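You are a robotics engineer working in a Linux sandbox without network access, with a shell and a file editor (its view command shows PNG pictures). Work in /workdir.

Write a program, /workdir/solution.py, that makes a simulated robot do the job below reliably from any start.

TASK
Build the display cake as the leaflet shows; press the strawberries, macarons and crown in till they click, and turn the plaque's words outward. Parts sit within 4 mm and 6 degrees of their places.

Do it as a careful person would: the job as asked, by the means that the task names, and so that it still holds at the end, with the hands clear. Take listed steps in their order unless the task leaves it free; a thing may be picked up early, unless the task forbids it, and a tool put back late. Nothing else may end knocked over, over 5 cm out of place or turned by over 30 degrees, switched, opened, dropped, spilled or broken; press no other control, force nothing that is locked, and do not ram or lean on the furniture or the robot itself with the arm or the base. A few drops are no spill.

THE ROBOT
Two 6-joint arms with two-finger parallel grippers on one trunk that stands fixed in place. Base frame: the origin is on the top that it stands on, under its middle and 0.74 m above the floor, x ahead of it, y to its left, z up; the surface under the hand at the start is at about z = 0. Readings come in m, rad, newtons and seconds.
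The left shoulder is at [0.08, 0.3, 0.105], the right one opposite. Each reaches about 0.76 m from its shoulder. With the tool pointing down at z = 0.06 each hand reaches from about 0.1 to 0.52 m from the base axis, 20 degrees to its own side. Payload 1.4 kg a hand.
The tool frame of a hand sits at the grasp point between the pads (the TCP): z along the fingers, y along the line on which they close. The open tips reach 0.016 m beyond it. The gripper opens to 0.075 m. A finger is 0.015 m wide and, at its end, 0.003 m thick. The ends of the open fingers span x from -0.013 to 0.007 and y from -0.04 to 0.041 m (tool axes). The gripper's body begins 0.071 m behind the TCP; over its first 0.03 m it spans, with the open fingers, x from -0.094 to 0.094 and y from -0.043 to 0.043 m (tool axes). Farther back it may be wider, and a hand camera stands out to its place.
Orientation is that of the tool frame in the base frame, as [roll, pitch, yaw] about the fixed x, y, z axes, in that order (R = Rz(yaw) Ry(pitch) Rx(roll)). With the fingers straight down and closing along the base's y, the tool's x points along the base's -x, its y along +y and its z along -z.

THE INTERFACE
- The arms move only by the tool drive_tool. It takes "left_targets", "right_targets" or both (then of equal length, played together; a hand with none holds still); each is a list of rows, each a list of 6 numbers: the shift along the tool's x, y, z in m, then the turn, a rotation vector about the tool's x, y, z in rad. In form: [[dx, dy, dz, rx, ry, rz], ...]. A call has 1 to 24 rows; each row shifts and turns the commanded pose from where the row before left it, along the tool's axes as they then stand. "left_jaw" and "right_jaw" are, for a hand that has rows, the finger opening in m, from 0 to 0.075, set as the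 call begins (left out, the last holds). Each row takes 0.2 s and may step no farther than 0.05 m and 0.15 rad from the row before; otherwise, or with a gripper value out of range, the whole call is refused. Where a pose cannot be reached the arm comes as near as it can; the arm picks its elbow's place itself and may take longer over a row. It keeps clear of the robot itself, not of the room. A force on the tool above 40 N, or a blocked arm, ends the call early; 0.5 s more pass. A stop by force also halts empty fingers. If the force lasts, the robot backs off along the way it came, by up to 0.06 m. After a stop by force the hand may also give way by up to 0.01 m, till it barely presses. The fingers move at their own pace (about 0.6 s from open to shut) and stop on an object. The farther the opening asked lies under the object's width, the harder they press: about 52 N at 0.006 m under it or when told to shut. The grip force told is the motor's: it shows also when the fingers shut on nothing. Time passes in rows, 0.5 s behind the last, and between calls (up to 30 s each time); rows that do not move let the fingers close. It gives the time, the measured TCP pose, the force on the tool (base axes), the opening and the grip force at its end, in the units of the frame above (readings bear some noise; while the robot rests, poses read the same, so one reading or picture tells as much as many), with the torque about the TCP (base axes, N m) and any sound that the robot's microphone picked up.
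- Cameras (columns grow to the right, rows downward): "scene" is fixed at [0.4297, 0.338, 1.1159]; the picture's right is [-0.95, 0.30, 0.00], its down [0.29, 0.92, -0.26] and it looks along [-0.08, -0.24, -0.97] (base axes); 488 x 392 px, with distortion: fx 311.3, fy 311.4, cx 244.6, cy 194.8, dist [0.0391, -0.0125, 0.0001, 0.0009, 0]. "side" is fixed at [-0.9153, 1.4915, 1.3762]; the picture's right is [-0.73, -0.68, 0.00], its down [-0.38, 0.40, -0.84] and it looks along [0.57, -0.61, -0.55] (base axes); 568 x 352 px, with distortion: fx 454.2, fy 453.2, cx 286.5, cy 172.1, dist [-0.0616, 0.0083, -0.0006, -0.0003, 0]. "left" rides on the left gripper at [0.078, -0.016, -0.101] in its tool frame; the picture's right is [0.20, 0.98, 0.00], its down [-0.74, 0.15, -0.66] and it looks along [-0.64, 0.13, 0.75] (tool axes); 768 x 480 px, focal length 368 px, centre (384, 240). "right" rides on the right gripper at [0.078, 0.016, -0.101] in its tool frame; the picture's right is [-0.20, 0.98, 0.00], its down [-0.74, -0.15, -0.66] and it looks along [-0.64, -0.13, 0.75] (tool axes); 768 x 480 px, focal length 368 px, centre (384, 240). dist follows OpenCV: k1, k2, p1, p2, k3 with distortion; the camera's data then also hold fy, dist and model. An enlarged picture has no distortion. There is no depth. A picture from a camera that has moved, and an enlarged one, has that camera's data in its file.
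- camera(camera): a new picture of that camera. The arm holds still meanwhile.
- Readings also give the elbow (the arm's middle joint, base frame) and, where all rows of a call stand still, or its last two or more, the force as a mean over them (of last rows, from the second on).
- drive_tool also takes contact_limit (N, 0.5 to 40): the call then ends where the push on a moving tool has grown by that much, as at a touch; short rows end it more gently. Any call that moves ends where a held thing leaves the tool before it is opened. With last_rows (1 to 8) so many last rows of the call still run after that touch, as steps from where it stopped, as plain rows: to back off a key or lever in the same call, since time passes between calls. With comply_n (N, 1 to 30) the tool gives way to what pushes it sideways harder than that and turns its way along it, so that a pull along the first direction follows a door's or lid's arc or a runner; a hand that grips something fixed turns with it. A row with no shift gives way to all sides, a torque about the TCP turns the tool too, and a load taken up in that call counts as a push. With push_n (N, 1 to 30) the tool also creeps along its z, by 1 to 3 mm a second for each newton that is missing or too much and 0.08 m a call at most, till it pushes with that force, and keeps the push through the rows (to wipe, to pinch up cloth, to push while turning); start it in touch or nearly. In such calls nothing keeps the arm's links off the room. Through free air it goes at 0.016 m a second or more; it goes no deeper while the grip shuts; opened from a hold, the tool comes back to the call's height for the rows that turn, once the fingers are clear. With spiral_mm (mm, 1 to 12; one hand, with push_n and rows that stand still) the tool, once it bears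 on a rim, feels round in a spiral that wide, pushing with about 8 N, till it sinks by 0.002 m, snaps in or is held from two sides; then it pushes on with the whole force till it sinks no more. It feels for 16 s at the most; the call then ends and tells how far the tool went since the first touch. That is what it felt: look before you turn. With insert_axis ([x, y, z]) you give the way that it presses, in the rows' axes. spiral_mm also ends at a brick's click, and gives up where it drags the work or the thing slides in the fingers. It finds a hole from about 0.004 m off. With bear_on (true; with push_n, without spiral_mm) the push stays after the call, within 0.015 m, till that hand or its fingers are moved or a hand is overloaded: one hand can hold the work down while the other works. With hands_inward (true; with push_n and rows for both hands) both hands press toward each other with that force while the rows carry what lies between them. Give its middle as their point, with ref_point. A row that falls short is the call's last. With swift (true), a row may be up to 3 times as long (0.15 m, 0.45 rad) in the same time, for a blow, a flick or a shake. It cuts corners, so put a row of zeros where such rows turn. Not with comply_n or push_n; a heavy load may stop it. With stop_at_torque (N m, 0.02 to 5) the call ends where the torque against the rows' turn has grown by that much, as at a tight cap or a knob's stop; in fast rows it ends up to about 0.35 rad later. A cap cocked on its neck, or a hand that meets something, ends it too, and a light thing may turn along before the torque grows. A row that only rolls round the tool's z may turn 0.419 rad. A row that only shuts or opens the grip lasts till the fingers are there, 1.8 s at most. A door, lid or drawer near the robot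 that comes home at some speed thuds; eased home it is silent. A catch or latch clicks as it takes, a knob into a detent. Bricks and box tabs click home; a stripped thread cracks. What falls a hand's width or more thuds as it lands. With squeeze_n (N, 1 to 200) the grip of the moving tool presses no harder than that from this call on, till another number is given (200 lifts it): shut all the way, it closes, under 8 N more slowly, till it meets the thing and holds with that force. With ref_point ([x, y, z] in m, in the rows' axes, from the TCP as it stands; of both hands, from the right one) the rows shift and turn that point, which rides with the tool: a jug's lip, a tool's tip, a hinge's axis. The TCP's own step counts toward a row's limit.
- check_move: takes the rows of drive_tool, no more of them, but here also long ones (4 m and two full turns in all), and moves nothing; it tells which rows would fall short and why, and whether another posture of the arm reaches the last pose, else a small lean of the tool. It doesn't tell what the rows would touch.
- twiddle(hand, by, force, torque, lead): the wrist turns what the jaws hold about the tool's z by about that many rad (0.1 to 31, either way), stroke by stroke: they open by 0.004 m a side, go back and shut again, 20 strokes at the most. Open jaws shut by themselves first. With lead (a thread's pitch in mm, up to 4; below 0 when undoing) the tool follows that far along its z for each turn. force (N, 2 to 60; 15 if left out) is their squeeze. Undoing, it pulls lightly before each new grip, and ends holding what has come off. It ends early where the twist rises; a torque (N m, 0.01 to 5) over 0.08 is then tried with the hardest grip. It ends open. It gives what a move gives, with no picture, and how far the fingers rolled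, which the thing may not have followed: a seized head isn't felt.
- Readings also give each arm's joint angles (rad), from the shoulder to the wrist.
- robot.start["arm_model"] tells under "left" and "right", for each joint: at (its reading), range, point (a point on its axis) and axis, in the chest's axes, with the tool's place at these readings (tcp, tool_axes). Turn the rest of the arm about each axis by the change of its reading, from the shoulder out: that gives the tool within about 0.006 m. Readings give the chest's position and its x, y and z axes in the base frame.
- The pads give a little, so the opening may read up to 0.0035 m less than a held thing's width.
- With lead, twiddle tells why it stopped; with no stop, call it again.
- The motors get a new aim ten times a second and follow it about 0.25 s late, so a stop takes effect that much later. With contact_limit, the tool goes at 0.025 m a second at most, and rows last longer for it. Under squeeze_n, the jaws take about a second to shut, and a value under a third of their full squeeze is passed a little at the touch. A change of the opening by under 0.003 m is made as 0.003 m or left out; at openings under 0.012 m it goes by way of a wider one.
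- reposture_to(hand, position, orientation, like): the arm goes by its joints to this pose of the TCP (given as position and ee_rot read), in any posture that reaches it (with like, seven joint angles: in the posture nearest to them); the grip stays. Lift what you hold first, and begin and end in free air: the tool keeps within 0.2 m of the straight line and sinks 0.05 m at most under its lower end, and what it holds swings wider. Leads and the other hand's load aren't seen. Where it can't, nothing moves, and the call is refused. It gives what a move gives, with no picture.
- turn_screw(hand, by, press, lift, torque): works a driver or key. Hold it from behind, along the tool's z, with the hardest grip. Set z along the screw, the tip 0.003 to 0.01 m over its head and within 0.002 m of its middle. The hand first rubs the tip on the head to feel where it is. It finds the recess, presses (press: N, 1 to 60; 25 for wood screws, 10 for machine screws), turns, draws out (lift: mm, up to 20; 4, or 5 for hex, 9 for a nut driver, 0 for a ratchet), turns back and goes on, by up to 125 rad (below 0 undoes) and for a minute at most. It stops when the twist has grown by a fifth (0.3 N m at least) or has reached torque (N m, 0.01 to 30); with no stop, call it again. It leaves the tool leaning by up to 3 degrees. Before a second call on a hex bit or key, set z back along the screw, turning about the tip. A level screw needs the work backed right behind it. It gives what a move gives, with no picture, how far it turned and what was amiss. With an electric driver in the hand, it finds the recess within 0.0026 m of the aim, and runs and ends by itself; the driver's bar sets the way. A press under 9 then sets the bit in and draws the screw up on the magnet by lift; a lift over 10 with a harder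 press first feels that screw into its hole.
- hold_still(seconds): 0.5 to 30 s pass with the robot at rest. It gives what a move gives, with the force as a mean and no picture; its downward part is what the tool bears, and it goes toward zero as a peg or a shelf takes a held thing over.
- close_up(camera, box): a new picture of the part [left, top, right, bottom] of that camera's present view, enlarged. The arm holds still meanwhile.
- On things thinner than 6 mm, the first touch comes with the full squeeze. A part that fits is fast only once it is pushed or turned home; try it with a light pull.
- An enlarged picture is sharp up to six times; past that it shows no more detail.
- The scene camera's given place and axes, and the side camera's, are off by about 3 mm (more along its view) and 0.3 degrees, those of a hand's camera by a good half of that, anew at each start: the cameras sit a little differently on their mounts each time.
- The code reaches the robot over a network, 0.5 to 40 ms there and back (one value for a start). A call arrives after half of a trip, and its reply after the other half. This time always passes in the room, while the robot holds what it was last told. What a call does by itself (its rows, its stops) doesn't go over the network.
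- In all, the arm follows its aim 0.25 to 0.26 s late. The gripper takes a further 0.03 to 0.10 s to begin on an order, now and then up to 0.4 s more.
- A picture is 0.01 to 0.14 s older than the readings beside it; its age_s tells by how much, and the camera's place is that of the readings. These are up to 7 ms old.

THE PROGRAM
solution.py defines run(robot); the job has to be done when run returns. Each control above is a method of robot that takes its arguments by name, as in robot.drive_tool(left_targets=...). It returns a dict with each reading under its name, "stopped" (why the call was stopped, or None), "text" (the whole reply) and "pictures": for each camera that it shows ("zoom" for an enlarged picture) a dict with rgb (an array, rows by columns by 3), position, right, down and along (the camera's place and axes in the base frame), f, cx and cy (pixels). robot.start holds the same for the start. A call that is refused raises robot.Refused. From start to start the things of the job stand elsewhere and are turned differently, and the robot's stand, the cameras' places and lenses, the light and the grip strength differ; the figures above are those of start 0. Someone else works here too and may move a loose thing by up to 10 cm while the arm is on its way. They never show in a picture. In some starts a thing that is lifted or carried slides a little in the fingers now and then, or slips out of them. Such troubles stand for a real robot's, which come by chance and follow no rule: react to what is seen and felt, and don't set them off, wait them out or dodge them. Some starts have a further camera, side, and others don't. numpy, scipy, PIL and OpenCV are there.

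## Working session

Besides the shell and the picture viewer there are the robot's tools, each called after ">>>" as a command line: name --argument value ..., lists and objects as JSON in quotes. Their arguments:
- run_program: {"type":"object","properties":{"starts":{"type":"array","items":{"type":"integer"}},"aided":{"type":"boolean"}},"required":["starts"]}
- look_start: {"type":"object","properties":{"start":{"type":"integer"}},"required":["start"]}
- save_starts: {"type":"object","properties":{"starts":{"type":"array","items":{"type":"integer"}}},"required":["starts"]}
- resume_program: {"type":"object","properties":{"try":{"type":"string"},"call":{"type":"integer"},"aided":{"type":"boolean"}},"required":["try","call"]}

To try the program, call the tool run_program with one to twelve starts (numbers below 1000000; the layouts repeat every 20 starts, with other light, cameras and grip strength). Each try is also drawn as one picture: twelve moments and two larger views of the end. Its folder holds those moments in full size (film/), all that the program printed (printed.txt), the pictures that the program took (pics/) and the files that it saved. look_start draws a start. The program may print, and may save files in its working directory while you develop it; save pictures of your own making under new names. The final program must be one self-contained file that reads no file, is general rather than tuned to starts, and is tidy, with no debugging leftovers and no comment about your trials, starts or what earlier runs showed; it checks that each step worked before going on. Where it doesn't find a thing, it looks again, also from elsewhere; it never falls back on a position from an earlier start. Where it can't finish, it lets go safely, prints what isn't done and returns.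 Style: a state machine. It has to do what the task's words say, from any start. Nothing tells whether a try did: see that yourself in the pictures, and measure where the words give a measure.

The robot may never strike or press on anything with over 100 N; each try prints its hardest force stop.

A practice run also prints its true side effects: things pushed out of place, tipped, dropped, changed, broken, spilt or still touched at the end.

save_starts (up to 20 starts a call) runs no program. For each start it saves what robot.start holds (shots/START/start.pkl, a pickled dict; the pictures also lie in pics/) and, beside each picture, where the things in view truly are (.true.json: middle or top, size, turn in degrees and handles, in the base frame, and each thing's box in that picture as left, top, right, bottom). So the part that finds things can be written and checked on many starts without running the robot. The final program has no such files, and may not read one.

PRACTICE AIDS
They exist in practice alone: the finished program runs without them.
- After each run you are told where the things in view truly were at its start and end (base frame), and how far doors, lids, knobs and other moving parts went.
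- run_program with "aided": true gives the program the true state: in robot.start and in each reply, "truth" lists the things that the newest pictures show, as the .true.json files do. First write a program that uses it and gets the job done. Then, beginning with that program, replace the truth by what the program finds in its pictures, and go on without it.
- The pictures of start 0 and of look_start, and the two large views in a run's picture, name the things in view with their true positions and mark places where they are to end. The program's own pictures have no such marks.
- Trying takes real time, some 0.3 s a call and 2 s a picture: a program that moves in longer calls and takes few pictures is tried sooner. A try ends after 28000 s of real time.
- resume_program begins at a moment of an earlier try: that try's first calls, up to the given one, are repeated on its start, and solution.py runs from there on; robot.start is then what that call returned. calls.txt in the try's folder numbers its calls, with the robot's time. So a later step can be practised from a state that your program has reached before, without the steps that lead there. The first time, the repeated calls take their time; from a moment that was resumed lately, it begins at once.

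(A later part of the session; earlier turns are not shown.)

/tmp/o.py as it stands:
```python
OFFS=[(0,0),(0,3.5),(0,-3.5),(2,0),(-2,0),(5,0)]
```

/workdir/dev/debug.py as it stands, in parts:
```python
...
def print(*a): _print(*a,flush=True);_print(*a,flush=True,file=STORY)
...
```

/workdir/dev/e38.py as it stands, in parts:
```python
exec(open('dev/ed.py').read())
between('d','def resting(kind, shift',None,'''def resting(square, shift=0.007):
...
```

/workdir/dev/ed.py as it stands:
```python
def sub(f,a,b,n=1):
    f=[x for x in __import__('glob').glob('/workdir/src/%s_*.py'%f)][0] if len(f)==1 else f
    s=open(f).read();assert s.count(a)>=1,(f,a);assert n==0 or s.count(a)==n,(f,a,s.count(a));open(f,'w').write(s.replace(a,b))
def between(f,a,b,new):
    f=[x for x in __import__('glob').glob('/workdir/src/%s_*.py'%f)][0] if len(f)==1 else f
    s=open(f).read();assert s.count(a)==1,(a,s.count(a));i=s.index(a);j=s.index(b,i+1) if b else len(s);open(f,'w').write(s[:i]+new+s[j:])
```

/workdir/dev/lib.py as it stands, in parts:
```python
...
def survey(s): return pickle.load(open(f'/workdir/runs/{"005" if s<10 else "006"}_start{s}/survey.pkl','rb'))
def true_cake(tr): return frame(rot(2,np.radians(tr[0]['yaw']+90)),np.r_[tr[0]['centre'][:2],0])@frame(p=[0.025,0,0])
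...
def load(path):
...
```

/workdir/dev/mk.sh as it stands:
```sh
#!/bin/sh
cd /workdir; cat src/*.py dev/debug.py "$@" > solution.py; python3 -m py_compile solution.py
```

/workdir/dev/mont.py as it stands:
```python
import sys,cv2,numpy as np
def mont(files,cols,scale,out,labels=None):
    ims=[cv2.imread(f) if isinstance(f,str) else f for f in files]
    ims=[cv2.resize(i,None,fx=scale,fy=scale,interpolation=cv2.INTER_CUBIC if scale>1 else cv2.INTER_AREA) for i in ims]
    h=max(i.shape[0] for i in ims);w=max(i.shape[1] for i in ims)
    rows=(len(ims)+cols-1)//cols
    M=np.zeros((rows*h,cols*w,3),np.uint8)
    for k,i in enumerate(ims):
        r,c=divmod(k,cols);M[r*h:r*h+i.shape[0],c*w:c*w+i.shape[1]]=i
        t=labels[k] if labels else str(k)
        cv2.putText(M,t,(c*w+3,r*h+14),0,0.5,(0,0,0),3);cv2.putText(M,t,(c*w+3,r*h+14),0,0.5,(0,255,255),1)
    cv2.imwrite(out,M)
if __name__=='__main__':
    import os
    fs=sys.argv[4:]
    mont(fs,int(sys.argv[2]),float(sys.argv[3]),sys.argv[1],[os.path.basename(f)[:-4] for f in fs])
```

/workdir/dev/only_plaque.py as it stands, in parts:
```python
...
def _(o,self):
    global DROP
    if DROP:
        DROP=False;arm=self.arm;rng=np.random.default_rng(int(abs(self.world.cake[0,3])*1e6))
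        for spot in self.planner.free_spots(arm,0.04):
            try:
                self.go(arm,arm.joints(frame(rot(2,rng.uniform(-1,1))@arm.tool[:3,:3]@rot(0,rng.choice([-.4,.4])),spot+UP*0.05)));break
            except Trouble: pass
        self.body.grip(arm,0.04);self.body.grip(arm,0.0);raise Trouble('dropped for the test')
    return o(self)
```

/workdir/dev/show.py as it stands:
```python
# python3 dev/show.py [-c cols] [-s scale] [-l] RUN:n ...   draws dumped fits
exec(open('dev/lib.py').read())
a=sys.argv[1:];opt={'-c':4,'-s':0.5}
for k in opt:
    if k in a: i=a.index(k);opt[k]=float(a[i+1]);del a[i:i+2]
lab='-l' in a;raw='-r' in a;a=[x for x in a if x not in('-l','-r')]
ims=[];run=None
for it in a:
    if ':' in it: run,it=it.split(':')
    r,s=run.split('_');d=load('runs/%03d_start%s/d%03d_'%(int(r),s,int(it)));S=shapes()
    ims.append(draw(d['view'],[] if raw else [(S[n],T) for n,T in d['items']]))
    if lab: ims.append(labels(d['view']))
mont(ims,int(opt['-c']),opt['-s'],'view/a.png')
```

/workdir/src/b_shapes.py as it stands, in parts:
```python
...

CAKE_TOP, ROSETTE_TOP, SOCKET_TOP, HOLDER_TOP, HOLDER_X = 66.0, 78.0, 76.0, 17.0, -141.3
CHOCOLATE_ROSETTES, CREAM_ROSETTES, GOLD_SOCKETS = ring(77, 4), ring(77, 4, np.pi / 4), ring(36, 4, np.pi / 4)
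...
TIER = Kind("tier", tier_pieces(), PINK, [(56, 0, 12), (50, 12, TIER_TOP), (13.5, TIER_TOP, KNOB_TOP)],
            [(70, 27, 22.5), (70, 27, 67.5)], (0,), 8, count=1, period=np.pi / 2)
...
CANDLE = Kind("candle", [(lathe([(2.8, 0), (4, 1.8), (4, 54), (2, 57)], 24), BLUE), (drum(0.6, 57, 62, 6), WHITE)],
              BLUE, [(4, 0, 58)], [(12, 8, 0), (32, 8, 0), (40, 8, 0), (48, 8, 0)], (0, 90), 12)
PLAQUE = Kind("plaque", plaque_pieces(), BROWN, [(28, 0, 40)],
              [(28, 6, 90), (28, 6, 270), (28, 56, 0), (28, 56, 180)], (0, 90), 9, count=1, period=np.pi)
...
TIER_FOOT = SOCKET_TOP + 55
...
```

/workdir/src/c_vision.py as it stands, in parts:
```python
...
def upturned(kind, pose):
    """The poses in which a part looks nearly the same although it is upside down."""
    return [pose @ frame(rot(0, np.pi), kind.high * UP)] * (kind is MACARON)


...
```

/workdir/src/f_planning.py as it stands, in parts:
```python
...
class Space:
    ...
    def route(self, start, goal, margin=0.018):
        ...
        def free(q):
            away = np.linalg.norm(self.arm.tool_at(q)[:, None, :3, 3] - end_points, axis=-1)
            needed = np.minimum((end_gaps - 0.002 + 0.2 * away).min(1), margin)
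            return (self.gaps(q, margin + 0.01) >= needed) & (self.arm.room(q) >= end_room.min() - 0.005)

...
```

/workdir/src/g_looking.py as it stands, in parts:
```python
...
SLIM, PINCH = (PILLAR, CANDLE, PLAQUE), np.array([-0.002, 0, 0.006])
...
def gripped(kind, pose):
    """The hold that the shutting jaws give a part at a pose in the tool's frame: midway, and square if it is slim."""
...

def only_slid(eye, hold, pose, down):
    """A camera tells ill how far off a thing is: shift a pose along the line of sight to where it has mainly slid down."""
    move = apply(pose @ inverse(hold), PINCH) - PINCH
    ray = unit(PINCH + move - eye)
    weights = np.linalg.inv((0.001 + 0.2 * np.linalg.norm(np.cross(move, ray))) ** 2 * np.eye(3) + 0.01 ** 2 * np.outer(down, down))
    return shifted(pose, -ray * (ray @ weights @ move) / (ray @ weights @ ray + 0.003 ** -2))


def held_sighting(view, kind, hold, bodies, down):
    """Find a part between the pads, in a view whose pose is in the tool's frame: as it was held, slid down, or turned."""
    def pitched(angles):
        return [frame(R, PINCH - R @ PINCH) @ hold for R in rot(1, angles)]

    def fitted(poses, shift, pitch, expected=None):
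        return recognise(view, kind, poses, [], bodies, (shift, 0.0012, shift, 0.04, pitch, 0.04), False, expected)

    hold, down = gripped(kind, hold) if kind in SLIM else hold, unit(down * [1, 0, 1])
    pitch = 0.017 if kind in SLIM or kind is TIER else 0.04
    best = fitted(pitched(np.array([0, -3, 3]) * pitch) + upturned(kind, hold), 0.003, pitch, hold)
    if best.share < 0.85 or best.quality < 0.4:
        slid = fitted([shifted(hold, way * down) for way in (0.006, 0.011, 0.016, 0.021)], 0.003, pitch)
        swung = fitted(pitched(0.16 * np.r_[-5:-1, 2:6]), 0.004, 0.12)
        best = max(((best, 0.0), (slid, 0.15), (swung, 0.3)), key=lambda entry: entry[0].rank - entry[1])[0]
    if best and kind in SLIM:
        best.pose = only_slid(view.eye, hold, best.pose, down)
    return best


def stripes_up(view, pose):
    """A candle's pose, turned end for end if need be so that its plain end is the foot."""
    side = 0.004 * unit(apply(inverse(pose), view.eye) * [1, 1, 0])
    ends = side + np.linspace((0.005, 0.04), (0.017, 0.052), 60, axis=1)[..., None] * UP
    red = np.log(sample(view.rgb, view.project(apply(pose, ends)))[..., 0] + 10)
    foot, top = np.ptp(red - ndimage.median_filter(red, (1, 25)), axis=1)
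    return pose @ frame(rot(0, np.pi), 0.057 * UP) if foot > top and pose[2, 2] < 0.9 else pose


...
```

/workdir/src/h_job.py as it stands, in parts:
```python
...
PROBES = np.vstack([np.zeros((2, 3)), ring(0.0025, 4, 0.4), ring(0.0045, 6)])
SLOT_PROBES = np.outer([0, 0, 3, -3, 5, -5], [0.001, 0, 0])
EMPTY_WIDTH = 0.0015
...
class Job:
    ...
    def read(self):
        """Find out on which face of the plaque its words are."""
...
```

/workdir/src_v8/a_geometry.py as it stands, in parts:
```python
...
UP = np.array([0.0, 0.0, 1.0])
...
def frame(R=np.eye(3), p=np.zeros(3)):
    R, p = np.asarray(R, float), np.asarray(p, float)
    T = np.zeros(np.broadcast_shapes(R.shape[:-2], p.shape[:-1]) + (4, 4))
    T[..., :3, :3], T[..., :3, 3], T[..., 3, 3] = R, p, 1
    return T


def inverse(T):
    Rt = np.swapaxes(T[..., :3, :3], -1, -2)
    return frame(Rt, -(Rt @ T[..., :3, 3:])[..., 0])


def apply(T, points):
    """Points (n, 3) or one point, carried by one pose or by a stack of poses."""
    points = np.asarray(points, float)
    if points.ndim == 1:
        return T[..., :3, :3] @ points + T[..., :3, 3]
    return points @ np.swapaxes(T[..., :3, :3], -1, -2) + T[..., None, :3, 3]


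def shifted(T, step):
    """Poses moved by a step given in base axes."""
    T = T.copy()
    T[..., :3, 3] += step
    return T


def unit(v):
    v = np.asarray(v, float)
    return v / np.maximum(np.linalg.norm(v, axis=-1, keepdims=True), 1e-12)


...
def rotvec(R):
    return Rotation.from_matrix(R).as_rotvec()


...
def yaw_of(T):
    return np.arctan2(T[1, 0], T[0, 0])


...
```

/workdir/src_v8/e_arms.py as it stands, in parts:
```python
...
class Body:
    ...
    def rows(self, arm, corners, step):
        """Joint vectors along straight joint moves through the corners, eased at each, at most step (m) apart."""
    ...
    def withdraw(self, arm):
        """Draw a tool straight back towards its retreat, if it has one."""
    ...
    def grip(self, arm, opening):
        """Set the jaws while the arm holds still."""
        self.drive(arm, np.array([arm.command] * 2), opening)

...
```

```bash
cd /workdir && for s in 20 27 33 26; do echo == $s; grep -E "OFFSET|bear|lower|>>|^[a-z]|check|PLACE|LAG" runs/023_start$s/story.txt | sed 's/^\[ *[0-9]*\] *//' | tr '\n' ' ' | sed 's/OFFSET/\nOFF/g; s/  */ /g' | cut -c1-330; echo; done
```

```text
== 20
>> stopped in row 1 (left hand): the force on the tool passed its limit at 42 N (the readings are from after the stop); the commanded pose is now the measured one PLACE left seat 18 merit -1.6 angle 10 w 7 tool tilt 10 cpu 0.3 
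OFF (0, 0) bear 6N -0.7, 9N -0.8, 5N -0.7 lower True [-1.8 -2.3 -0.7 6.2 5.5 1.7] 
OFF (0, 3.5) bear 4N -0.9, 6N -1.3, 4N -0.9 lower True [-1.1 -4.7 -0.9 -0.2 4.5 -0.4] 
OFF (0, -3.5) bear 0N -3.3, 4N -3.5, 3N -3.3 lower True [-0.3 2.6 -3.3 -6.2 0.5 -2. ] 
OFF (2, 0) bear 11N 9.4, 11N 8.9, 8N 9.0 lower False [ 0.6 -1.3 9. -30.2 -4.5 1.5] 
OFF (-2, 0) bear 6N 1.0, 7N 0.9, 7N 1.0 lower True [ 0.2 -1.7 1. 10.2 4.2 0.9] 
OFF (5, 0) bear 10N 9.4, 12N 9.4, 10N 9.4 lower False [ 0.6 -2.3 9.4 -34.7 -5.8 5.6] bear 10N 9.0, 10N 8.8, 8N 8.9 lower False [ 1.5 -3.5 8.9 -37.7 -14.4 3. ] bear 3N -0.2, 6N -0.6, 4N -0.3 lower True [ -0. 0.7 -0.3 -23.3 2.2 7.7] d026_check_plaque True q0.30 sh0.99 [ 1. 0. -0. -1. 5. 15.] nominal TRUE err [-0.6 0.3 0. ] tilt 0/

== 27
PLACE left seat 18 merit -1.2 angle 20 w 7 tool tilt 20 cpu 0.3 
OFF (0, 0) bear 6N 0.3, 7N -0.4, 4N -0.0 lower True [-0.5 -1.7 -0. 8.4 3.2 0.3] 
OFF (0, 3.5) bear 5N -0.7, 6N -0.7, 2N -0.6 lower True [-0.2 -4.5 -0.6 -2.6 5.9 -0.7] 
OFF (0, -3.5) bear 7N 0.6, 4N 0.2, 4N 0.5 lower True [-1.5 0.9 0.5 17.4 7.5 -4.1] 
OFF (2, 0) bear 7N 8.7, 11N 8.6, 7N 9.1 lower False [ 0. -2.7 9.1 -32.1 -11.1 2.5] 
OFF (-2, 0) bear 3N -0.1, 6N -0.9, 2N -0.3 lower True [-0.3 -1.4 -0.3 7.6 5.4 -2.1] 
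OFF (5, 0) bear 10N 8.6, 9N 8.6, 7N 8.7 lower False [ 1.5 -3.9 8.7 -9.8 -2.5 3.5] bear 6N 9.3, 7N 9.2, 7N 9.6 lower False [ 2. -1.8 9.6 -36.3 -18.8 1.1] bear 4N 0.1, 4N 0.3, 4N 0.4 lower True [ -1. 0.9 0.4 -16.7 -1.8 1. ] d026_check_plaque True q0.28 sh1.00 [-1. 1. -0. -8. -3. 4.] nominal TRUE err [ 0.3 -1. 0. ] tilt 0/0 

== 33
PLACE left seat 18 merit -1.1 angle 20 w 7 tool tilt 20 cpu 0.3 
OFF (0, 0) bear 8N 0.7, 8N -0.1, 5N 0.6 lower True [-0.9 0. 0.6 17.5 11.3 2.2] 
OFF (0, 3.5) bear 6N 0.7, 7N 0.7, 3N 0.6 lower True [-0.7 -3.5 0.6 8.6 8.2 2.3] 
OFF (0, -3.5) bear 2N -0.0, 2N -0.7, 0N -0.6 lower True [-1.7 3.1 -0.6 -4.5 0.6 -8.5] 
OFF (2, 0) bear 7N 9.1, 7N 8.2, 4N 8.2 lower False [ -0.3 -0.7 8.2 -24.8 -12.6 -5.5] 
OFF (-2, 0) bear 2N 1.4, 6N 0.6, 2N 0.6 lower True [ 0.8 1.1 0.6 -18.5 -11.5 -4.1] 
OFF (5, 0) bear 6N 10.0, 5N 9.2, 4N 10.0 lower False [ 0. -0.1 10. -29.4 -15.3 -7.4] bear 8N 10.3, 5N 9.6, 5N 10.2 lower False [ 0.5 -0.1 10.2 -28.8 -9.2 -4.7] bear 6N 0.7, 4N -0.0, 4N 0.7 lower True [ -1.3 0.5 0.7 -14.6 -7.2 -5. ] d026_check_plaque True q0.17 sh0.99 [ 0. 0. -0. -2. 4. -3.] nominal TRUE err [ 0.2 -0.2 0. ] tilt 

== 26
PLACE left seat 18 merit -1.6 angle 20 w 7 tool tilt 20 cpu 0.4 
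OFF (0, 0) bear 4N 1.7, 6N 1.0, 4N 1.0 lower True [ -0.4 0.1 1. -21.4 -2.6 4.6] 
OFF (0, 3.5) bear 4N 8.3, 6N 7.7, 6N 8.2 lower False [ 0.5 -2. 8.2 -34.4 -9.7 -4.8] 
OFF (0, -3.5) bear 2N 0.7, 8N 1.3, 4N 1.4 lower True [ -0.7 3.1 1.4 -14.7 -4.2 7.3] 
OFF (2, 0) bear 5N 9.5, 6N 8.6, 3N 9.1 lower False [ 1. 0.3 9.1 -30.9 -13.4 -0.5] 
OFF (-2, 0) bear 2N 2.6, 3N 0.7, 0N 1.1 lower True [ 1.3 0.4 1.1 -20.8 -8.6 16.5] 
OFF (5, 0) bear 3N 10.4, 5N 10.3, 3N 10.3 lower False [ 0.5 -1.2 10.3 -34.6 -15.9 -8.7] bear 2N 1.1, 4N -0.1, 3N 0.7 lower True [ -0.5 0.7 0.7 -19.3 -5.3 -0.6] d024_check_plaque True q0.12 sh1.00 [ 1. -0. 0. -7. 10. -7.] nominal TRUE err [-0.6 -1. 0. ] tilt 0/0 
```

```bash
cd /workdir && cat > dev/t65.py <<'EOF'
# plaque: relative error (true plaque - true seat) - (seen plaque - seen seat), in the cake's axes
exec(open('dev/lib.py').read())
np.set_printoptions(precision=1)
for run in sys.argv[1:]:
    r,s=run.split('_');seat=None;rows=[]
    for f in sorted(glob.glob('runs/%03d_start%s/d*_*.pkl'%(int(r),s))):
        if '_seat' in f: seat=f;continue
        if 'held_plaque' in f and seat:
            d=pickle.load(open(f,'rb'));K=pickle.load(open(seat,'rb'))['items'][0][1];T=d['extra']['tool'];P=d['items'][0][1]
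            ck=true_cake([t for t in d['truth'] if 'display' in t['name']]);L=[t for t in d['truth'] if 'plaque' in t['name']]
            if L:
                c=PLAQUE.shape.centre;tr=apply(inverse(ck),L[0]['centre']);G=gripped(PLAQUE,P)
                rows.append(np.r_[1000*(tr-apply(inverse(K)@T@P,c)),1000*(tr-apply(inverse(K)@T@G,c))[0],1000*(inverse(K)@T@(P-G))[0,3],(inverse(K)@T)[0,1],L[0]['tilt'],np.degrees(rotvec((inverse(K)@T@P)[:3,:3])),(L[0]['yaw']+90-np.degrees(yaw_of(ck))+90)%180-90])
        seat=None
    a=np.array(rows);print(run,len(a),a.mean(0),'sd',a.std(0)[:5])
EOF
echo "err xyz | errx if centred | foot x seen-centred | tool y dir | true tilt | seen rot xyz | true yaw"; python3 dev/t65.py 23_20 23_27 23_33 23_26 21_23 21_24 21_25 21_31 22_20 22_22 22_24 22_26 22_27 22_30 22_32 22_33; python3 dev/show.py -c 2 -s 0.8 23_27:10 11
```

```text
err xyz | errx if centred | foot x seen-centred | tool y dir | true tilt | seen rot xyz | true yaw
23_20 9 [ 1.5  1.2  1.   1.5 -0.1  1.   1.4  0.1  0.1 -0.1 -0.3] sd [0.3 0.6 1.2 0.3 0.5]
23_27 9 [ 1.2  1.7  0.2  1.7  0.6  1.   0.2 -0.1  0.1  0.  -0.7] sd [0.3 0.1 0.5 0.3 0.1]
23_33 9 [ 1.4  0.2 -0.6  1.8  0.4  1.   1.3 -0.1 -0.1 -0.1 -1.2] sd [0.5 0.7 0.6 0.4 0.3]
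23_26 8 [ 1.   0.6 -0.6  1.2  0.4  1.   1.6 -0.2 -0.1  0.  -1.6] sd [0.4 0.4 0.4 0.4 0.3]
21_23 2 [ 1.1  1.1 -0.9  1.5  0.4  1.   1.  -0.   0.1 -0.2  0. ] sd [0.6 0.5 0.5 0.4 0.1]
21_24 2 [ 2.  -1.6 -2.   1.5 -0.7  1.   0.   0.1  0.9 -0.   0. ] sd [0.4 1.1 1.5 0.1 0.7]
21_25 2 [ 1.3  0.2 -0.2  1.4 -0.   1.   1.   0.1 -0.2 -0.   0.5] sd [0.1 0.3 0.1 0.3 0.2]
21_31 2 [ 0.4 -1.2 -0.5  0.4 -0.   1.   0.  -0.2 -0.1  0.1  0.5] sd [0.  0.5 0.8 0.  0. ]
22_20 2 [ 0.3  3.3  5.6  1.1  0.6  1.   0.5  0.8  0.4 -0.1  0. ] sd [0.  0.4 0.8 0.1 0.1]
22_22 2 [ 1.9  0.3 -0.6  1.9 -0.   0.   0.5  0.2  0.1  0.   0. ] sd [0.5 0.1 1.1 0.5 0. ]
22_24 2 [1.4 0.1 0.6 1.7 0.2 1.  0.5 0.  0.2 0.2 0. ] sd [0.  0.3 0.6 0.1 0.1]
22_26 27 [-2.3  5.4  4.2  1.6  3.5  1.   8.   0.3  0.1  0.3 -7.7] sd [1.  2.2 2.  0.4 0.8]
22_27 8 [-1.2 -1.6  0.2  1.8  3.2  1.   4.2  0.8  0.3  1.3 -3.9] sd [1.5 1.2 5.  0.4 1.1]
22_30 2 [ 1.1  0.6 -1.   1.6  0.4  1.   0.5 -0.2 -0.3  0.7  0. ] sd [0.4 0.8 0.  0.3 0.1]
22_32 2 [ 1.1 -0.3 -0.   1.3  0.   1.   0.5  0.4 -0.1  0.4  0. ] sd [0.1 0.  0.  0.4 0.3]
22_33 5 [ 1.5 -0.2 -0.2  1.7  0.2  1.   0.8  0.2  0.1 -0.1 -0.8] sd [0.4 0.6 2.3 0.2 0.4]
```

View /workdir/view/a.png

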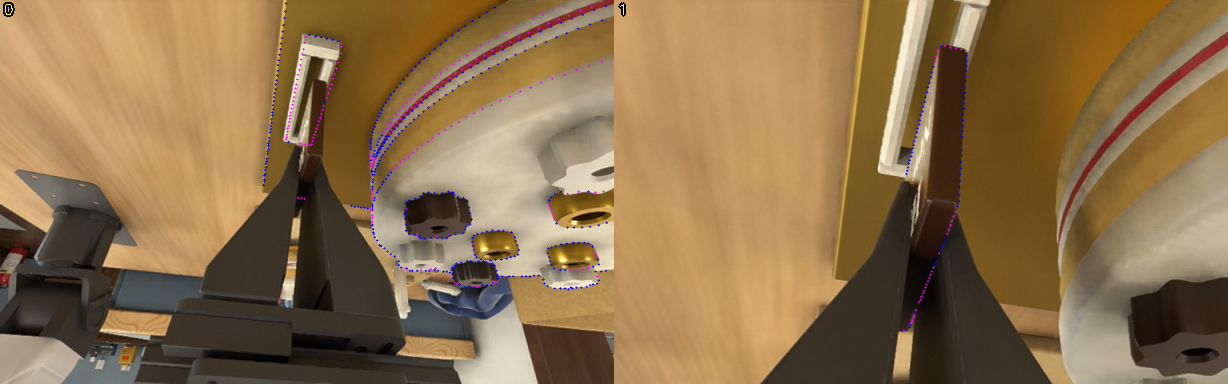

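```bash
cd /workdir && cat > dev/e39.py <<'EOF'
exec(open('dev/ed.py').read())
sub('b',"17.0, -141.3","17.0, -142.4")
sub('h',"[0, 0, 3, -3, 5, -5]","[0, 0, 2.5, -2.5, 4.5, -4.5]")
EOF
python3 dev/e39.py; grep -B4 -A3 ">> stopped" runs/023_start20/story.txt | cut -c1-220; grep -B5 "passed its limit" runs/023_start20/log.txt | sed 's/| right_.*//' | cut -c1-300; grep -h -A3 "PICK.*plaque" runs/02[123]_*/story.txt | grep take | cut -c1-75
```

```text
[ 149] d004_look_plaque q0.27 sh0.98 moved [-1.4 -2.  -0.4] turned 0 TRUE err [-2.  -1.9 -0.4] tilt 0/0
[ 149] d005_words True
[ 149] PICK left plaque tilt 0 at [317. 371.  30.] merit -6.1 angle 10 w 6 tool tilt 10 cpu 0.1
[ 154] d006_look_plaque q0.21 sh0.75 moved [-0.5  0.8  0. ] turned 0 TRUE err [-2.5 -1.1 -0.4] tilt 0/0
[ 159]    >> stopped in row 1 (left hand): the force on the tool passed its limit at 42 N (the readings are from after the stop); the commanded pose is now the measured one
[ 159]    take w 5.2 F [2.7 0.8 1.6] shift [1.4 0.4 2.7] sag [-1.3 -6.4  4.3 -1.3 -2.7 -1.2] lead [0. 0. 0. 0. 0. 0.]
[ 160] d007_held_plaque w5.2 q0.14 sh0.86 moved [ 0.  -0.1  0.1] angle 10->10 side 0.3 TRUE err [-2.5 -0.4 -0.3] tilt 1/0
[ 160] PLACE left seat 18 merit -1.6 angle 10 w 7 tool tilt 10 cpu 0.3
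check_move {'left_targets': 1}
every row is in reach
drive_tool {'left_targets': 1}
t: 157.9 | left_position: [0.3096, 0.3767, 0.045] | left_force: [-0.1, -0.4, 1.5] | left_moment: [0.0, 0.06, -0.03] | left_grip_width: 0.0192 | left_finger_force: 0.0 
drive_tool {'left_targets': 1, 'left_jaw': 0.0}
t: 158.7 | left_position: [0.3114, 0.3771, 0.0478] | left_force: [2.7, 0.8, 1.6] | left_mean force: [-1.22, 0.17, 3.29] | left_moment: [0.0, 0.01, -0.01] | left_grip_width: 0.0052 | left_finger_force: 51.9 
[1003]    take w 5.0 F [-1.4  0.6  0.9] shift [ 0.4 -0.1 -0. ] sag [-15.4  
[ 942]    take w 5.1 F [0.1 0.  2. ] shift [-0.2 -0.1 -0.6] sag [-2.9 -2.8 
[ 876]    take w 5.1 F [-1.5  0.   0.3] shift [0.9 0.2 1.2] sag [ 2.3 -3.3 
[ 953]    take w 5.0 F [ 1.1 -0.3  2.1] shift [0.5 0.4 0.3] sag [ 1.3 -8.4 
[1019]    take w 5.2 F [ 0.3 -0.4  1.6] shift [-0.1  0.8 -0.1] sag [ 6.8  1
[1074]    take w 55.1 F [-0.7 -1.2  0.4] shift [-0.2  0.3  1.8] sag [-22.7 
[ 970]    take w 5.1 F [0.  0.1 1.9] shift [-0.2  0.1 -0.3] sag [11.   1.1 
[ 893]    take w 5.0 F [0.3 0.9 1.2] shift [-0.3 -0.7 -0. ] sag [11.5 -1.2 
[ 915]    take w 5.1 F [0.6 1.9 1.5] shift [ 0.3  0.  -0. ] sag [-0.7 -5.1 
[ 945]    take w 5.1 F [1.5 1.2 0.4] shift [-0.1  0.   0.7] sag [ 2.9 -6.4 
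[ 977]    take w 5.1 F [0.5 1.4 2. ] shift [-0.1  0.  -0.4] sag [ 3.8 -5.4 
[ 798]    take w 5.1 F [ 2.2 -0.3  0.9] shift [-0.1 -0.  -0.4] sag [ -0.   
[ 159]    take w 5.2 F [2.7 0.8 1.6] shift [1.4 0.4 2.7] sag [-1.3 -6.4  4.
[ 160]    take w 5.0 F [-1.8  0.1  0.7] shift [-0.2  0.3 -0.1] sag [-0.5  0
[ 146]    take w 5.1 F [1.8 1.2 2.2] shift [-0.5 -0.4 -0.4] sag [ 3.5 -5.8 
[ 150]    take w 5.1 F [0.1 0.3 1.9] shift [-0.1 -0.  -0.5] sag [ 3.1 -3.3 
```

```bash
cd /workdir && python3 - <<'EOF'
exec(open('dev/lib.py').read())
for s in range(20):
    tr=survey(s)[1];print(s,[(t['yaw'],t['tilt']) for t in tr if 'plaque' in t['name']],[t['tilt'] for t in tr if 'candle' in t['name']],end=' | ')
EOF
echo "DROP=True" > /tmp/o.py; dev/mk.sh /tmp/o.py dev/only_plaque.py
```

```text
0 [(-94.0, 0)] [0, 0] | 1 [(-86.0, 0)] [0, 0, 0, 0] | 2 [(-90.0, 0)] [0, 0, 0, 0] | 3 [(-83.0, 0)] [0, 0, 0, 0] | 4 [(-85.0, 0)] [0, 0] | 5 [(-94.0, 0)] [0, 0, 0, 0] | 6 [(-83.0, 0)] [0, 0, 0, 0] | 7 [(-84.0, 0)] [0, 0, 0, 0] | 8 [(-96.0, 0)] [0, 0, 0, 0] | 9 [(-93.0, 0)] [0, 0, 0, 0] | 10 [(-91.0, 0)] [0, 0, 0, 0] | 11 [(-84.0, 0)] [0, 0, 0, 0] | 12 [(-95.0, 0)] [0, 0, 0, 0] | 13 [(-84.0, 0)] [0, 0, 0] | 14 [(-84.0, 0)] [0, 0, 0, 0] | 15 [(-93.0, 0)] [0, 0, 0, 0] | 16 [(-87.0, 0)] [0, 0, 0, 0] | 17 [(-95.0, 0)] [0, 0, 0] | 18 [(-84.0, 0)] [0, 0, 0, 0] | 19 [(-92.0, 0)] [0, 0, 0, 0] | 
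```

>>> run_program --starts '[21,28]' --aided true

```text
start 21: the program ran to its end; ended at 308 s after 318 calls; force stops 0; side effects: none; picture: runs/024_start21/film.png
truly, at the start (base frame, m): display cake middle [0.303, 0.026, 0.039], turned -86.0 degrees; cake pillar middle [0.446, -0.2, 0.046], turned -43.0 degrees; cake pillar middle [0.41, -0.407, 0.036], turned -113.0 degrees; cake pillar middle [0.351, -0.18, 0.046], turned 119.0 degrees; cake pillar middle [0.521, -0.374, 0.012], turned 112.0 degrees; upper tier middle [0.248, -0.232, 0.051], turned 42.0 degrees; model candle middle [0.349, -0.323, 0.039], turned -86.0 degrees; model candle middle [0.312, -0.372, 0.039], turned -86.0 degrees; model candle middle [0.254, -0.328, 0.039], turned -86.0 degrees; model candle middle [0.217, -0.378, 0.039], turned -86.0 degrees; greeting plaque middle [0.207, 0.358, 0.03], turned -86.0 degrees; model strawberry middle [0.243, 0.465, 0.013], turned -138.0 degrees; model macaron middle [0.392, 0.465, 0.015], turned -173.0 degrees; model strawberry middle [0.208, 0.466, 0.014], turned 31.0 degrees; model macaron middle [0.238, 0.189, 0.025], turned -23.0 degrees; model strawberry middle [0.277, 0.431, 0.024], turned 148.0 degrees
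truly, at the end (base frame, m): display cake middle [0.304, 0.025, 0.039], turned -86.0 degrees; cake pillar middle [0.446, -0.2, 0.046], turned -43.0 degrees; cake pillar middle [0.41, -0.407, 0.036], turned -113.0 degrees; cake pillar middle [0.351, -0.18, 0.046], turned 119.0 degrees; cake pillar middle [0.521, -0.374, 0.012], turned 112.0 degrees; upper tier middle [0.248, -0.232, 0.051], turned 42.0 degrees; model candle middle [0.349, -0.323, 0.039], turned -86.0 degrees; model candle middle [0.312, -0.372, 0.039], turned -86.0 degrees; model candle middle [0.254, -0.328, 0.039], turned -86.0 degrees; model candle middle [0.217, -0.378, 0.039], turned -86.0 degrees; greeting plaque middle [0.188, 0.018, 0.028], turned -86.0 degrees; model strawberry middle [0.243, 0.465, 0.013], turned -138.0 degrees; model macaron middle [0.392, 0.465, 0.015], turned -173.0 degrees; model strawberry middle [0.208, 0.466, 0.014], turned 31.0 degrees; model macaron middle [0.238, 0.189, 0.025], turned -23.0 degrees; model strawberry middle [0.277, 0.431, 0.024], turned 148.0 degrees
place: dropped for the test
place: the left hand has met something
place: the plaque doesn't go into its seat
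Not done: strawberry, strawberry, strawberry, strawberry, macaron, macaron, macaron, macaron, pillar, pillar, pillar, pillar, tier, crown, candle, candle, candle, candle

start 28: the program ran to its end; ended at 223 s after 159 calls; force stops 0; side effects: none; picture: runs/024_start28/film.png
truly, at the start (base frame, m): display cake middle [0.328, -0.108, 0.039], turned -96.0 degrees; cake pillar middle [0.483, -0.324, 0.009], turned -89.0 degrees; cake pillar middle [0.393, -0.36, 0.046], turned 71.0 degrees; cake pillar middle [0.326, -0.51, 0.046], turned 83.0 degrees; cake pillar middle [0.426, -0.559, 0.036], turned 98.0 degrees; upper tier middle [0.271, -0.341, 0.051], turned -129.0 degrees; model candle middle [0.311, -0.456, 0.039], turned -96.0 degrees; model candle middle [0.267, -0.498, 0.039], turned -96.0 degrees; model candle middle [0.217, -0.446, 0.039], turned -96.0 degrees; model candle middle [0.172, -0.488, 0.039], turned -96.0 degrees; greeting plaque middle [0.285, 0.239, 0.03], turned -96.0 degrees; model strawberry middle [0.259, 0.287, 0.024], turned 26.0 degrees; model macaron middle [0.438, 0.316, 0.013], turned -48.0 degrees; model strawberry middle [0.303, 0.349, 0.014], turned 1.0 degrees; model macaron middle [0.432, 0.019, 0.018], turned 176.0 degrees; model strawberry middle [0.358, 0.351, 0.013], turned 41.0 degrees
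truly, at the end (base frame, m): display cake middle [0.328, -0.108, 0.039], turned -96.0 degrees; cake pillar middle [0.483, -0.324, 0.009], turned -89.0 degrees; cake pillar middle [0.393, -0.36, 0.046], turned 71.0 degrees; cake pillar middle [0.326, -0.51, 0.046], turned 83.0 degrees; cake pillar middle [0.426, -0.559, 0.036], turned 98.0 degrees; upper tier middle [0.271, -0.341, 0.051], turned -129.0 degrees; model candle middle [0.311, -0.456, 0.039], turned -96.0 degrees; model candle middle [0.267, -0.498, 0.039], turned -96.0 degrees; model candle middle [0.217, -0.446, 0.039], turned -96.0 degrees; model candle middle [0.172, -0.488, 0.039], turned -96.0 degrees; greeting plaque middle [0.213, -0.095, 0.028], turned -95.0 degrees; model strawberry middle [0.259, 0.287, 0.024], turned 26.0 degrees; model macaron middle [0.438, 0.316, 0.013], turned -48.0 degrees; model strawberry middle [0.303, 0.349, 0.014], turned 1.0 degrees; model macaron middle [0.432, 0.019, 0.018], turned 176.0 degrees; model strawberry middle [0.358, 0.351, 0.013], turned 41.0 degrees
place: dropped for the test
Not done: strawberry, strawberry, strawberry, strawberry, macaron, macaron, macaron, macaron, pillar, pillar, pillar, pillar, tier, crown, candle, candle, candle, candle
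```

```bash
cd /workdir && for s in 21 28; do echo == $s; awk '/dropped for/{f=1} f' runs/024_start$s/story.txt | grep -v "_seat" | cut -c1-150 | head -24; done
```

```text
== 21
place: dropped for the test
[ 180] resurvey  {} cake [322.7  27.8] tilts ca0 ca0 ca0 ca0 st104 st108 st107 st112 ma1 ma1 ma39 ma156 cr1 pi88 pi1 pi1 pi4
[ 180] d011_held_plaque w5.2 NONE q0.03 sh0.47 moved [-0.5 -0.5 -0.1] angle 10->10 side -3.3 TRUE err [-12.1   2.5  14.3] tilt 26/27
[ 180] PLACE left seat 18 merit -7.4 angle 10 w 7 tool tilt 10 cpu 0.3
[ 186] d013_held_plaque w5.1 NONE q0.09 sh0.60 moved [-1.3 -0.1 10.1] angle 10->10 side -2.3 TRUE err [-2.2  4.   7.3] tilt 2/4
[ 188] d015_held_plaque w5.1 q0.13 sh0.75 moved [ 0.8 -1.3  2.8] angle 10->10 side -4.3 TRUE err [-3.5  7.1 14.1] tilt 5/3
[ 190]    LAG left [1.4 7.1 8.1] of 9.0 sag [ 2.  -3.7  7.4 -7.8 -0.1  2.2] lead [  5.  -12.   10.   -8.3  -6.5   6.3]
place: the left hand has met something
[ 193] resurvey  {} cake [322.8  27.8] tilts ca0 ca0 ca0 ca0 st104 st108 st107 st112 ma1 ma1 ma39 ma156 cr1 pi88 pi1 pi1 pi4
[ 193] d019_held_plaque w5.0 q0.12 sh0.77 moved [-0.7  0.2  7.6] angle 10->10 side -1.4 TRUE err [-2.1  5.3  6.7] tilt 3/4
[ 193] PLACE left seat 18 merit -9.0 angle 10 w 7 tool tilt 10 cpu 0.3
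[ 194] d021_held_plaque w5.0 NONE q0.06 sh0.68 moved [-1.5  0.7  0.5] angle 10->10 side -1.0 TRUE err [-1.8  3.5  6.4] tilt 1/2
[ 196] d023_held_plaque w5.0 q0.10 sh0.74 moved [-0.6  0.3 -0.3] angle 10->10 side -1.5 TRUE err [-1.9  4.1  6.8] tilt 1/2
[ 206]    bear 12N 13.3, 16N 13.7, 11N 13.7
[ 206]    lower False [ -0.   -1.   13.7 -44.1  -8.9   2.8]
[ 208] d025_held_plaque w5.0 q0.11 sh0.84 moved [-0.3  0.1  0.4] angle 10->10 side -1.2 TRUE err [-2.5  4.3  6.4] tilt 1/3
[ 210]    LAG left [-0.3  1.7 -5.7] of 9.0 sag [ 1.8 -8.4  7.6 -6.4 -2.   1.7] lead [  5.1 -12.7  11.4 -11.3  -8.4   5.4]
[ 218]    bear 12N 13.2, 11N 13.1, 10N 13.1
[ 218]    lower False [  0.7   0.2  13.1 -38.  -12.1  -3.7]
[ 220] d027_held_plaque w5.0 q0.11 sh0.87 moved [-0.3  0.3  0. ] angle 10->9 side -1.1 TRUE err [-1.9  3.9  6.5] tilt 1/3
[ 233]    bear 17N 16.7, 20N 16.3, 18N 16.3
[ 233]    lower False [  0.5  -2.6  16.3 -43.7 -10.9   3.3]
[ 234] d029_held_plaque w5.0 q0.11 sh0.71 moved [-0.1 -0.2  0.9] angle 9->9 side -1.4 TRUE err [-1.9  3.7  5.7] tilt 3/3
[ 247]    bear 12N 12.2, 12N 12.2, 12N 12.2
== 28
place: dropped for the test
[ 168] resurvey  {} cake [ 359.4 -109.2] tilts ca0 ca0 ca0 ca0 st88 st108 st93 st90 ma34 ma35 ma39 ma90 cr44 pi88 pi1 pi1 pi2
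[ 168] d011_held_plaque w4.6 q0.02 sh0.78 moved [ 7.6 -0.5 11.3] angle 20->20 side -0.3 TRUE err [-6.2  0.1  1.8] tilt 12/11
[ 168] PLACE left seat 18 merit -4.6 angle 20 w 7 tool tilt 20 cpu 0.2
[ 175] d013_held_plaque w4.6 q0.18 sh0.70 moved [0.3 0.7 0.9] angle 20->20 side -0.5 TRUE err [-0.3  0.4  3.3] tilt 0/2
[ 176] d015_held_plaque w4.6 q0.21 sh0.81 moved [-0.4 -0.4 -0.4] angle 20->20 side -0.6 TRUE err [-0.6  0.4  2.7] tilt 0/1
[ 190]    bear 4N 2.6, 4N 2.5, 4N 2.6
[ 190]    lower True [  0.4   1.5   2.6 -12.   -3.3   0.7]
[ 210] d016_check_plaque True q0.04 sh0.98 [ 0.  1. -1. -6. 13.  9.] nominal TRUE err [-1.7 -0.8  0. ] tilt 0/0
[ 210] REVIEW
[ 219] resurvey  {} cake [ 359.4 -109.2] tilts ca0 ca0 ca0 ca0 st88 st108 st93 st90 ma34 ma35 ma39 ma90 cr44 pi88 pi1 pi1 pi2
[ 219] FINISH
[ 222] DONE
Not done: strawberry, strawberry, strawberry, strawberry, macaron, macaron, macaron, macaron, pillar, pillar, pillar, pillar, tier, crown, candle, can
```

```bash
cd /workdir && awk '/doesn.t go into/{f=1} f' runs/024_start21/story.txt | grep -v "_seat" | cut -c1-150 | head -10; python3 dev/show.py -c 3 -s 0.55 24_21:11 13 27
```

```text
place: the plaque doesn't go into its seat
[ 278] resurvey  {} cake [322.9  27.7] tilts ca0 ca0 ca0 ca0 st104 st108 st107 st112 ma1 ma1 ma39 ma156 cr1 pi88 pi1 pi1 pi4
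[ 278] d037_held_plaque w5.0 NONE q0.04 sh0.67 moved [-0.   0.   0.5] angle 9->9 side -0.4 TRUE err [-1.9  2.4  4.7] tilt 1/2
[ 278] PLACE left seat 18 merit -12.9 angle 9 w 7 tool tilt 9 cpu 0.4
[ 280] d039_held_plaque w5.0 q0.09 sh0.78 moved [-0.3  0.1  2.8] angle 9->9 side -0.0 TRUE err [-1.5  1.3  2.1] tilt 1/1
[ 281] d041_held_plaque w5.0 q0.13 sh0.85 moved [-0.3  0.5 -0.4] angle 9->9 side -0.5 TRUE err [-1.3  1.9  2.1] tilt 0/0
[ 295]    bear 6N 3.0, 10N 2.6, 5N 3.0
[ 295]    lower True [  0.5   1.8   3.  -15.2  -8.4   6.1]
[ 300] d042_check_plaque True q0.32 sh0.99 [ 1.  2. -0.  1. 10.  4.] nominal TRUE err [-1.9 -0.8  0. ] tilt 0/0
[ 300] REVIEW
```

View /workdir/view/a.png

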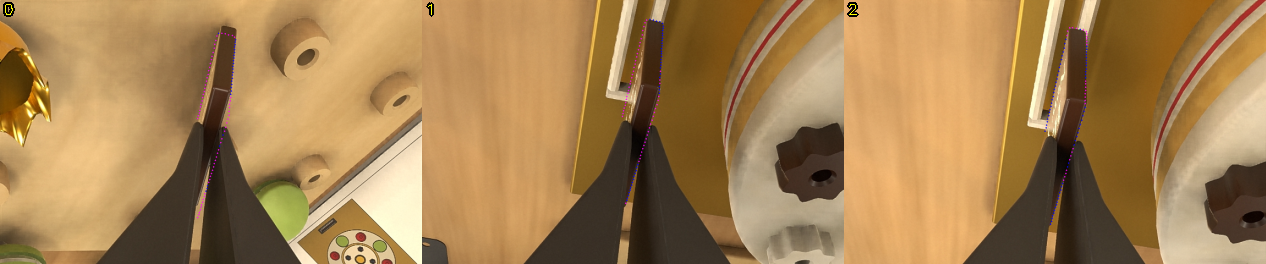

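```bash
cd /workdir && cat > dev/t66.py <<'EOF'
exec(open('dev/lib.py').read())
np.set_printoptions(precision=1)
from multiprocessing import Pool
src=open('src/g_looking.py').read();src=src[src.index('def only_slid'):src.index('def held_sighting')]
def job(a):
    run,var=a;exec(src.replace('0.001 + 0.2',var[0]).replace('0.003 **',var[1]+' **'),globals())
    r,s=run.split('_');out=[];hold=None;seat=None
    for f in sorted(glob.glob('runs/%03d_start%s/d*_*.pkl'%(int(r),s))):
        if 'look' in f or 'offered' in f: cnt=0;hold=None
        if '_seat' in f: seat=f;continue
        if 'held_candle' in f or 'held_plaque' in f:
            cnt+=1
            if cnt>5: continue
            d=load(f);k=d['kind'];T=d['extra']['tool']
            if hold is None: hold=d['extra']['prior']
            s=held_sighting(d['view'],k,hold,[(a,inverse(T)@b) for a,b in d['bodies']],-T[2,:3]);hold=s.pose if s else hold
            L=[t for t in d['truth'] if k.name in t['name']]
            if seat and L:
                K=pickle.load(open(seat,'rb'))['items'][0][1];ck=true_cake([t for t in d['truth'] if 'display' in t['name']])
                if k is CANDLE:
                    tt=[t for t in d['truth'] if 'tier' in t['name']]
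                    if not tt: continue
                    ck=frame(ck[:3,:3],np.r_[tt[0]['centre'][:2],TIER_FOOT/1000])
                else: ck=ck@frame(p=[0.0013,0,0])
                c=apply(inverse(K)@T@hold,k.shape.centre-0.0025*UP*(k is CANDLE));e=min((apply(inverse(ck),t['centre'])-c for t in L),key=np.linalg.norm)
                if np.linalg.norm(e)<.02: out.append((k is PLAQUE,1000*np.linalg.norm(e[:2]),1000*e[2]))
        seat=None
    return out
for var in [('0.001 + 0.2','0.003'),('0.002 + 0.2','0.003'),('0.003 + 0.2','0.003'),('1 + 0.2','0.003')]:
    R=np.array(sum(Pool(2).map(job,[(r,var) for r in sys.argv[1:]]),[]))
    print(var,*[(len(X),'xy mean %.2f 90%% %.2f max %.1f | z mean %.1f sd %.1f'%(X[:,1].mean(),np.percentile(X[:,1],90),X[:,1].max(),X[:,2].mean(),X[:,2].std())) for X in(R[R[:,0]==0],R[R[:,0]==1])])
EOF
python3 dev/t66.py 21_23 21_24 21_25 21_31 22_20 22_22 22_24 22_30 22_32 22_33 23_20 23_27 23_33 23_26
```

```text
('0.001 + 0.2', '0.003') (72, 'xy mean 1.12 90% 2.02 max 2.9 | z mean 0.1 sd 0.6') (38, 'xy mean 0.88 90% 1.75 max 2.0 | z mean -0.2 sd 1.1')
('0.002 + 0.2', '0.003') (72, 'xy mean 1.03 90% 1.84 max 2.7 | z mean 0.1 sd 0.6') (38, 'xy mean 0.96 90% 1.91 max 2.4 | z mean -0.1 sd 1.5')
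('0.003 + 0.2', '0.003') (72, 'xy mean 1.02 90% 1.80 max 2.7 | z mean 0.0 sd 0.6') (38, 'xy mean 0.83 90% 1.69 max 2.6 | z mean -0.5 sd 1.1')
('1 + 0.2', '0.003') (72, 'xy mean 1.04 90% 1.86 max 2.8 | z mean 0.0 sd 0.6') (38, 'xy mean 0.87 90% 1.65 max 3.0 | z mean -0.5 sd 1.2')
```

```bash
cd /workdir && cat > dev/e40.py <<'EOF'
exec(open('dev/ed.py').read())
between('g','def only_slid','def held_sighting','')
between('g','    hold, down = gripped(kind, hold) if kind in SLIM','def stripes_up','''    hold = gripped(kind, hold) if kind in SLIM else hold
    pitch = 0.017 if kind in SLIM or kind is TIER else 0.04
    kept = fitted(pitched(np.array([0, -3, 3]) * pitch) + upturned(kind, hold), 0.003, pitch, hold)
    if kept.share > 0.85 and kept.quality > 0.4:
        return kept
    slid = fitted([shifted(hold, way * unit(down * [1, 0, 1])) for way in (0.006, 0.011, 0.016, 0.021)], 0.003, pitch)
    swung = fitted(pitched(0.16 * np.r_[-5:-1, 2:6]), 0.004, 0.12)
    return max(((kept, 0.0), (slid, 0.15), (swung, 0.3)), key=lambda entry: entry[0].rank - entry[1])[0]


''')
sub('dev/only_plaque.py',"self.body.grip(arm,0.04);self.body.grip(arm,0.0)","self.body.grip(arm,0.07);arm.retreat=shifted(arm.tool,UP*0.05);self.body.withdraw(arm);self.body.grip(arm,0.0)")
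sub('dev/only_plaque.py',"rng.choice([-.4,.4])","rng.choice([-.6,.6])")
EOF
python3 dev/e40.py; dev/mk.sh /tmp/o.py dev/only_plaque.py
```

```text
(no output)
```

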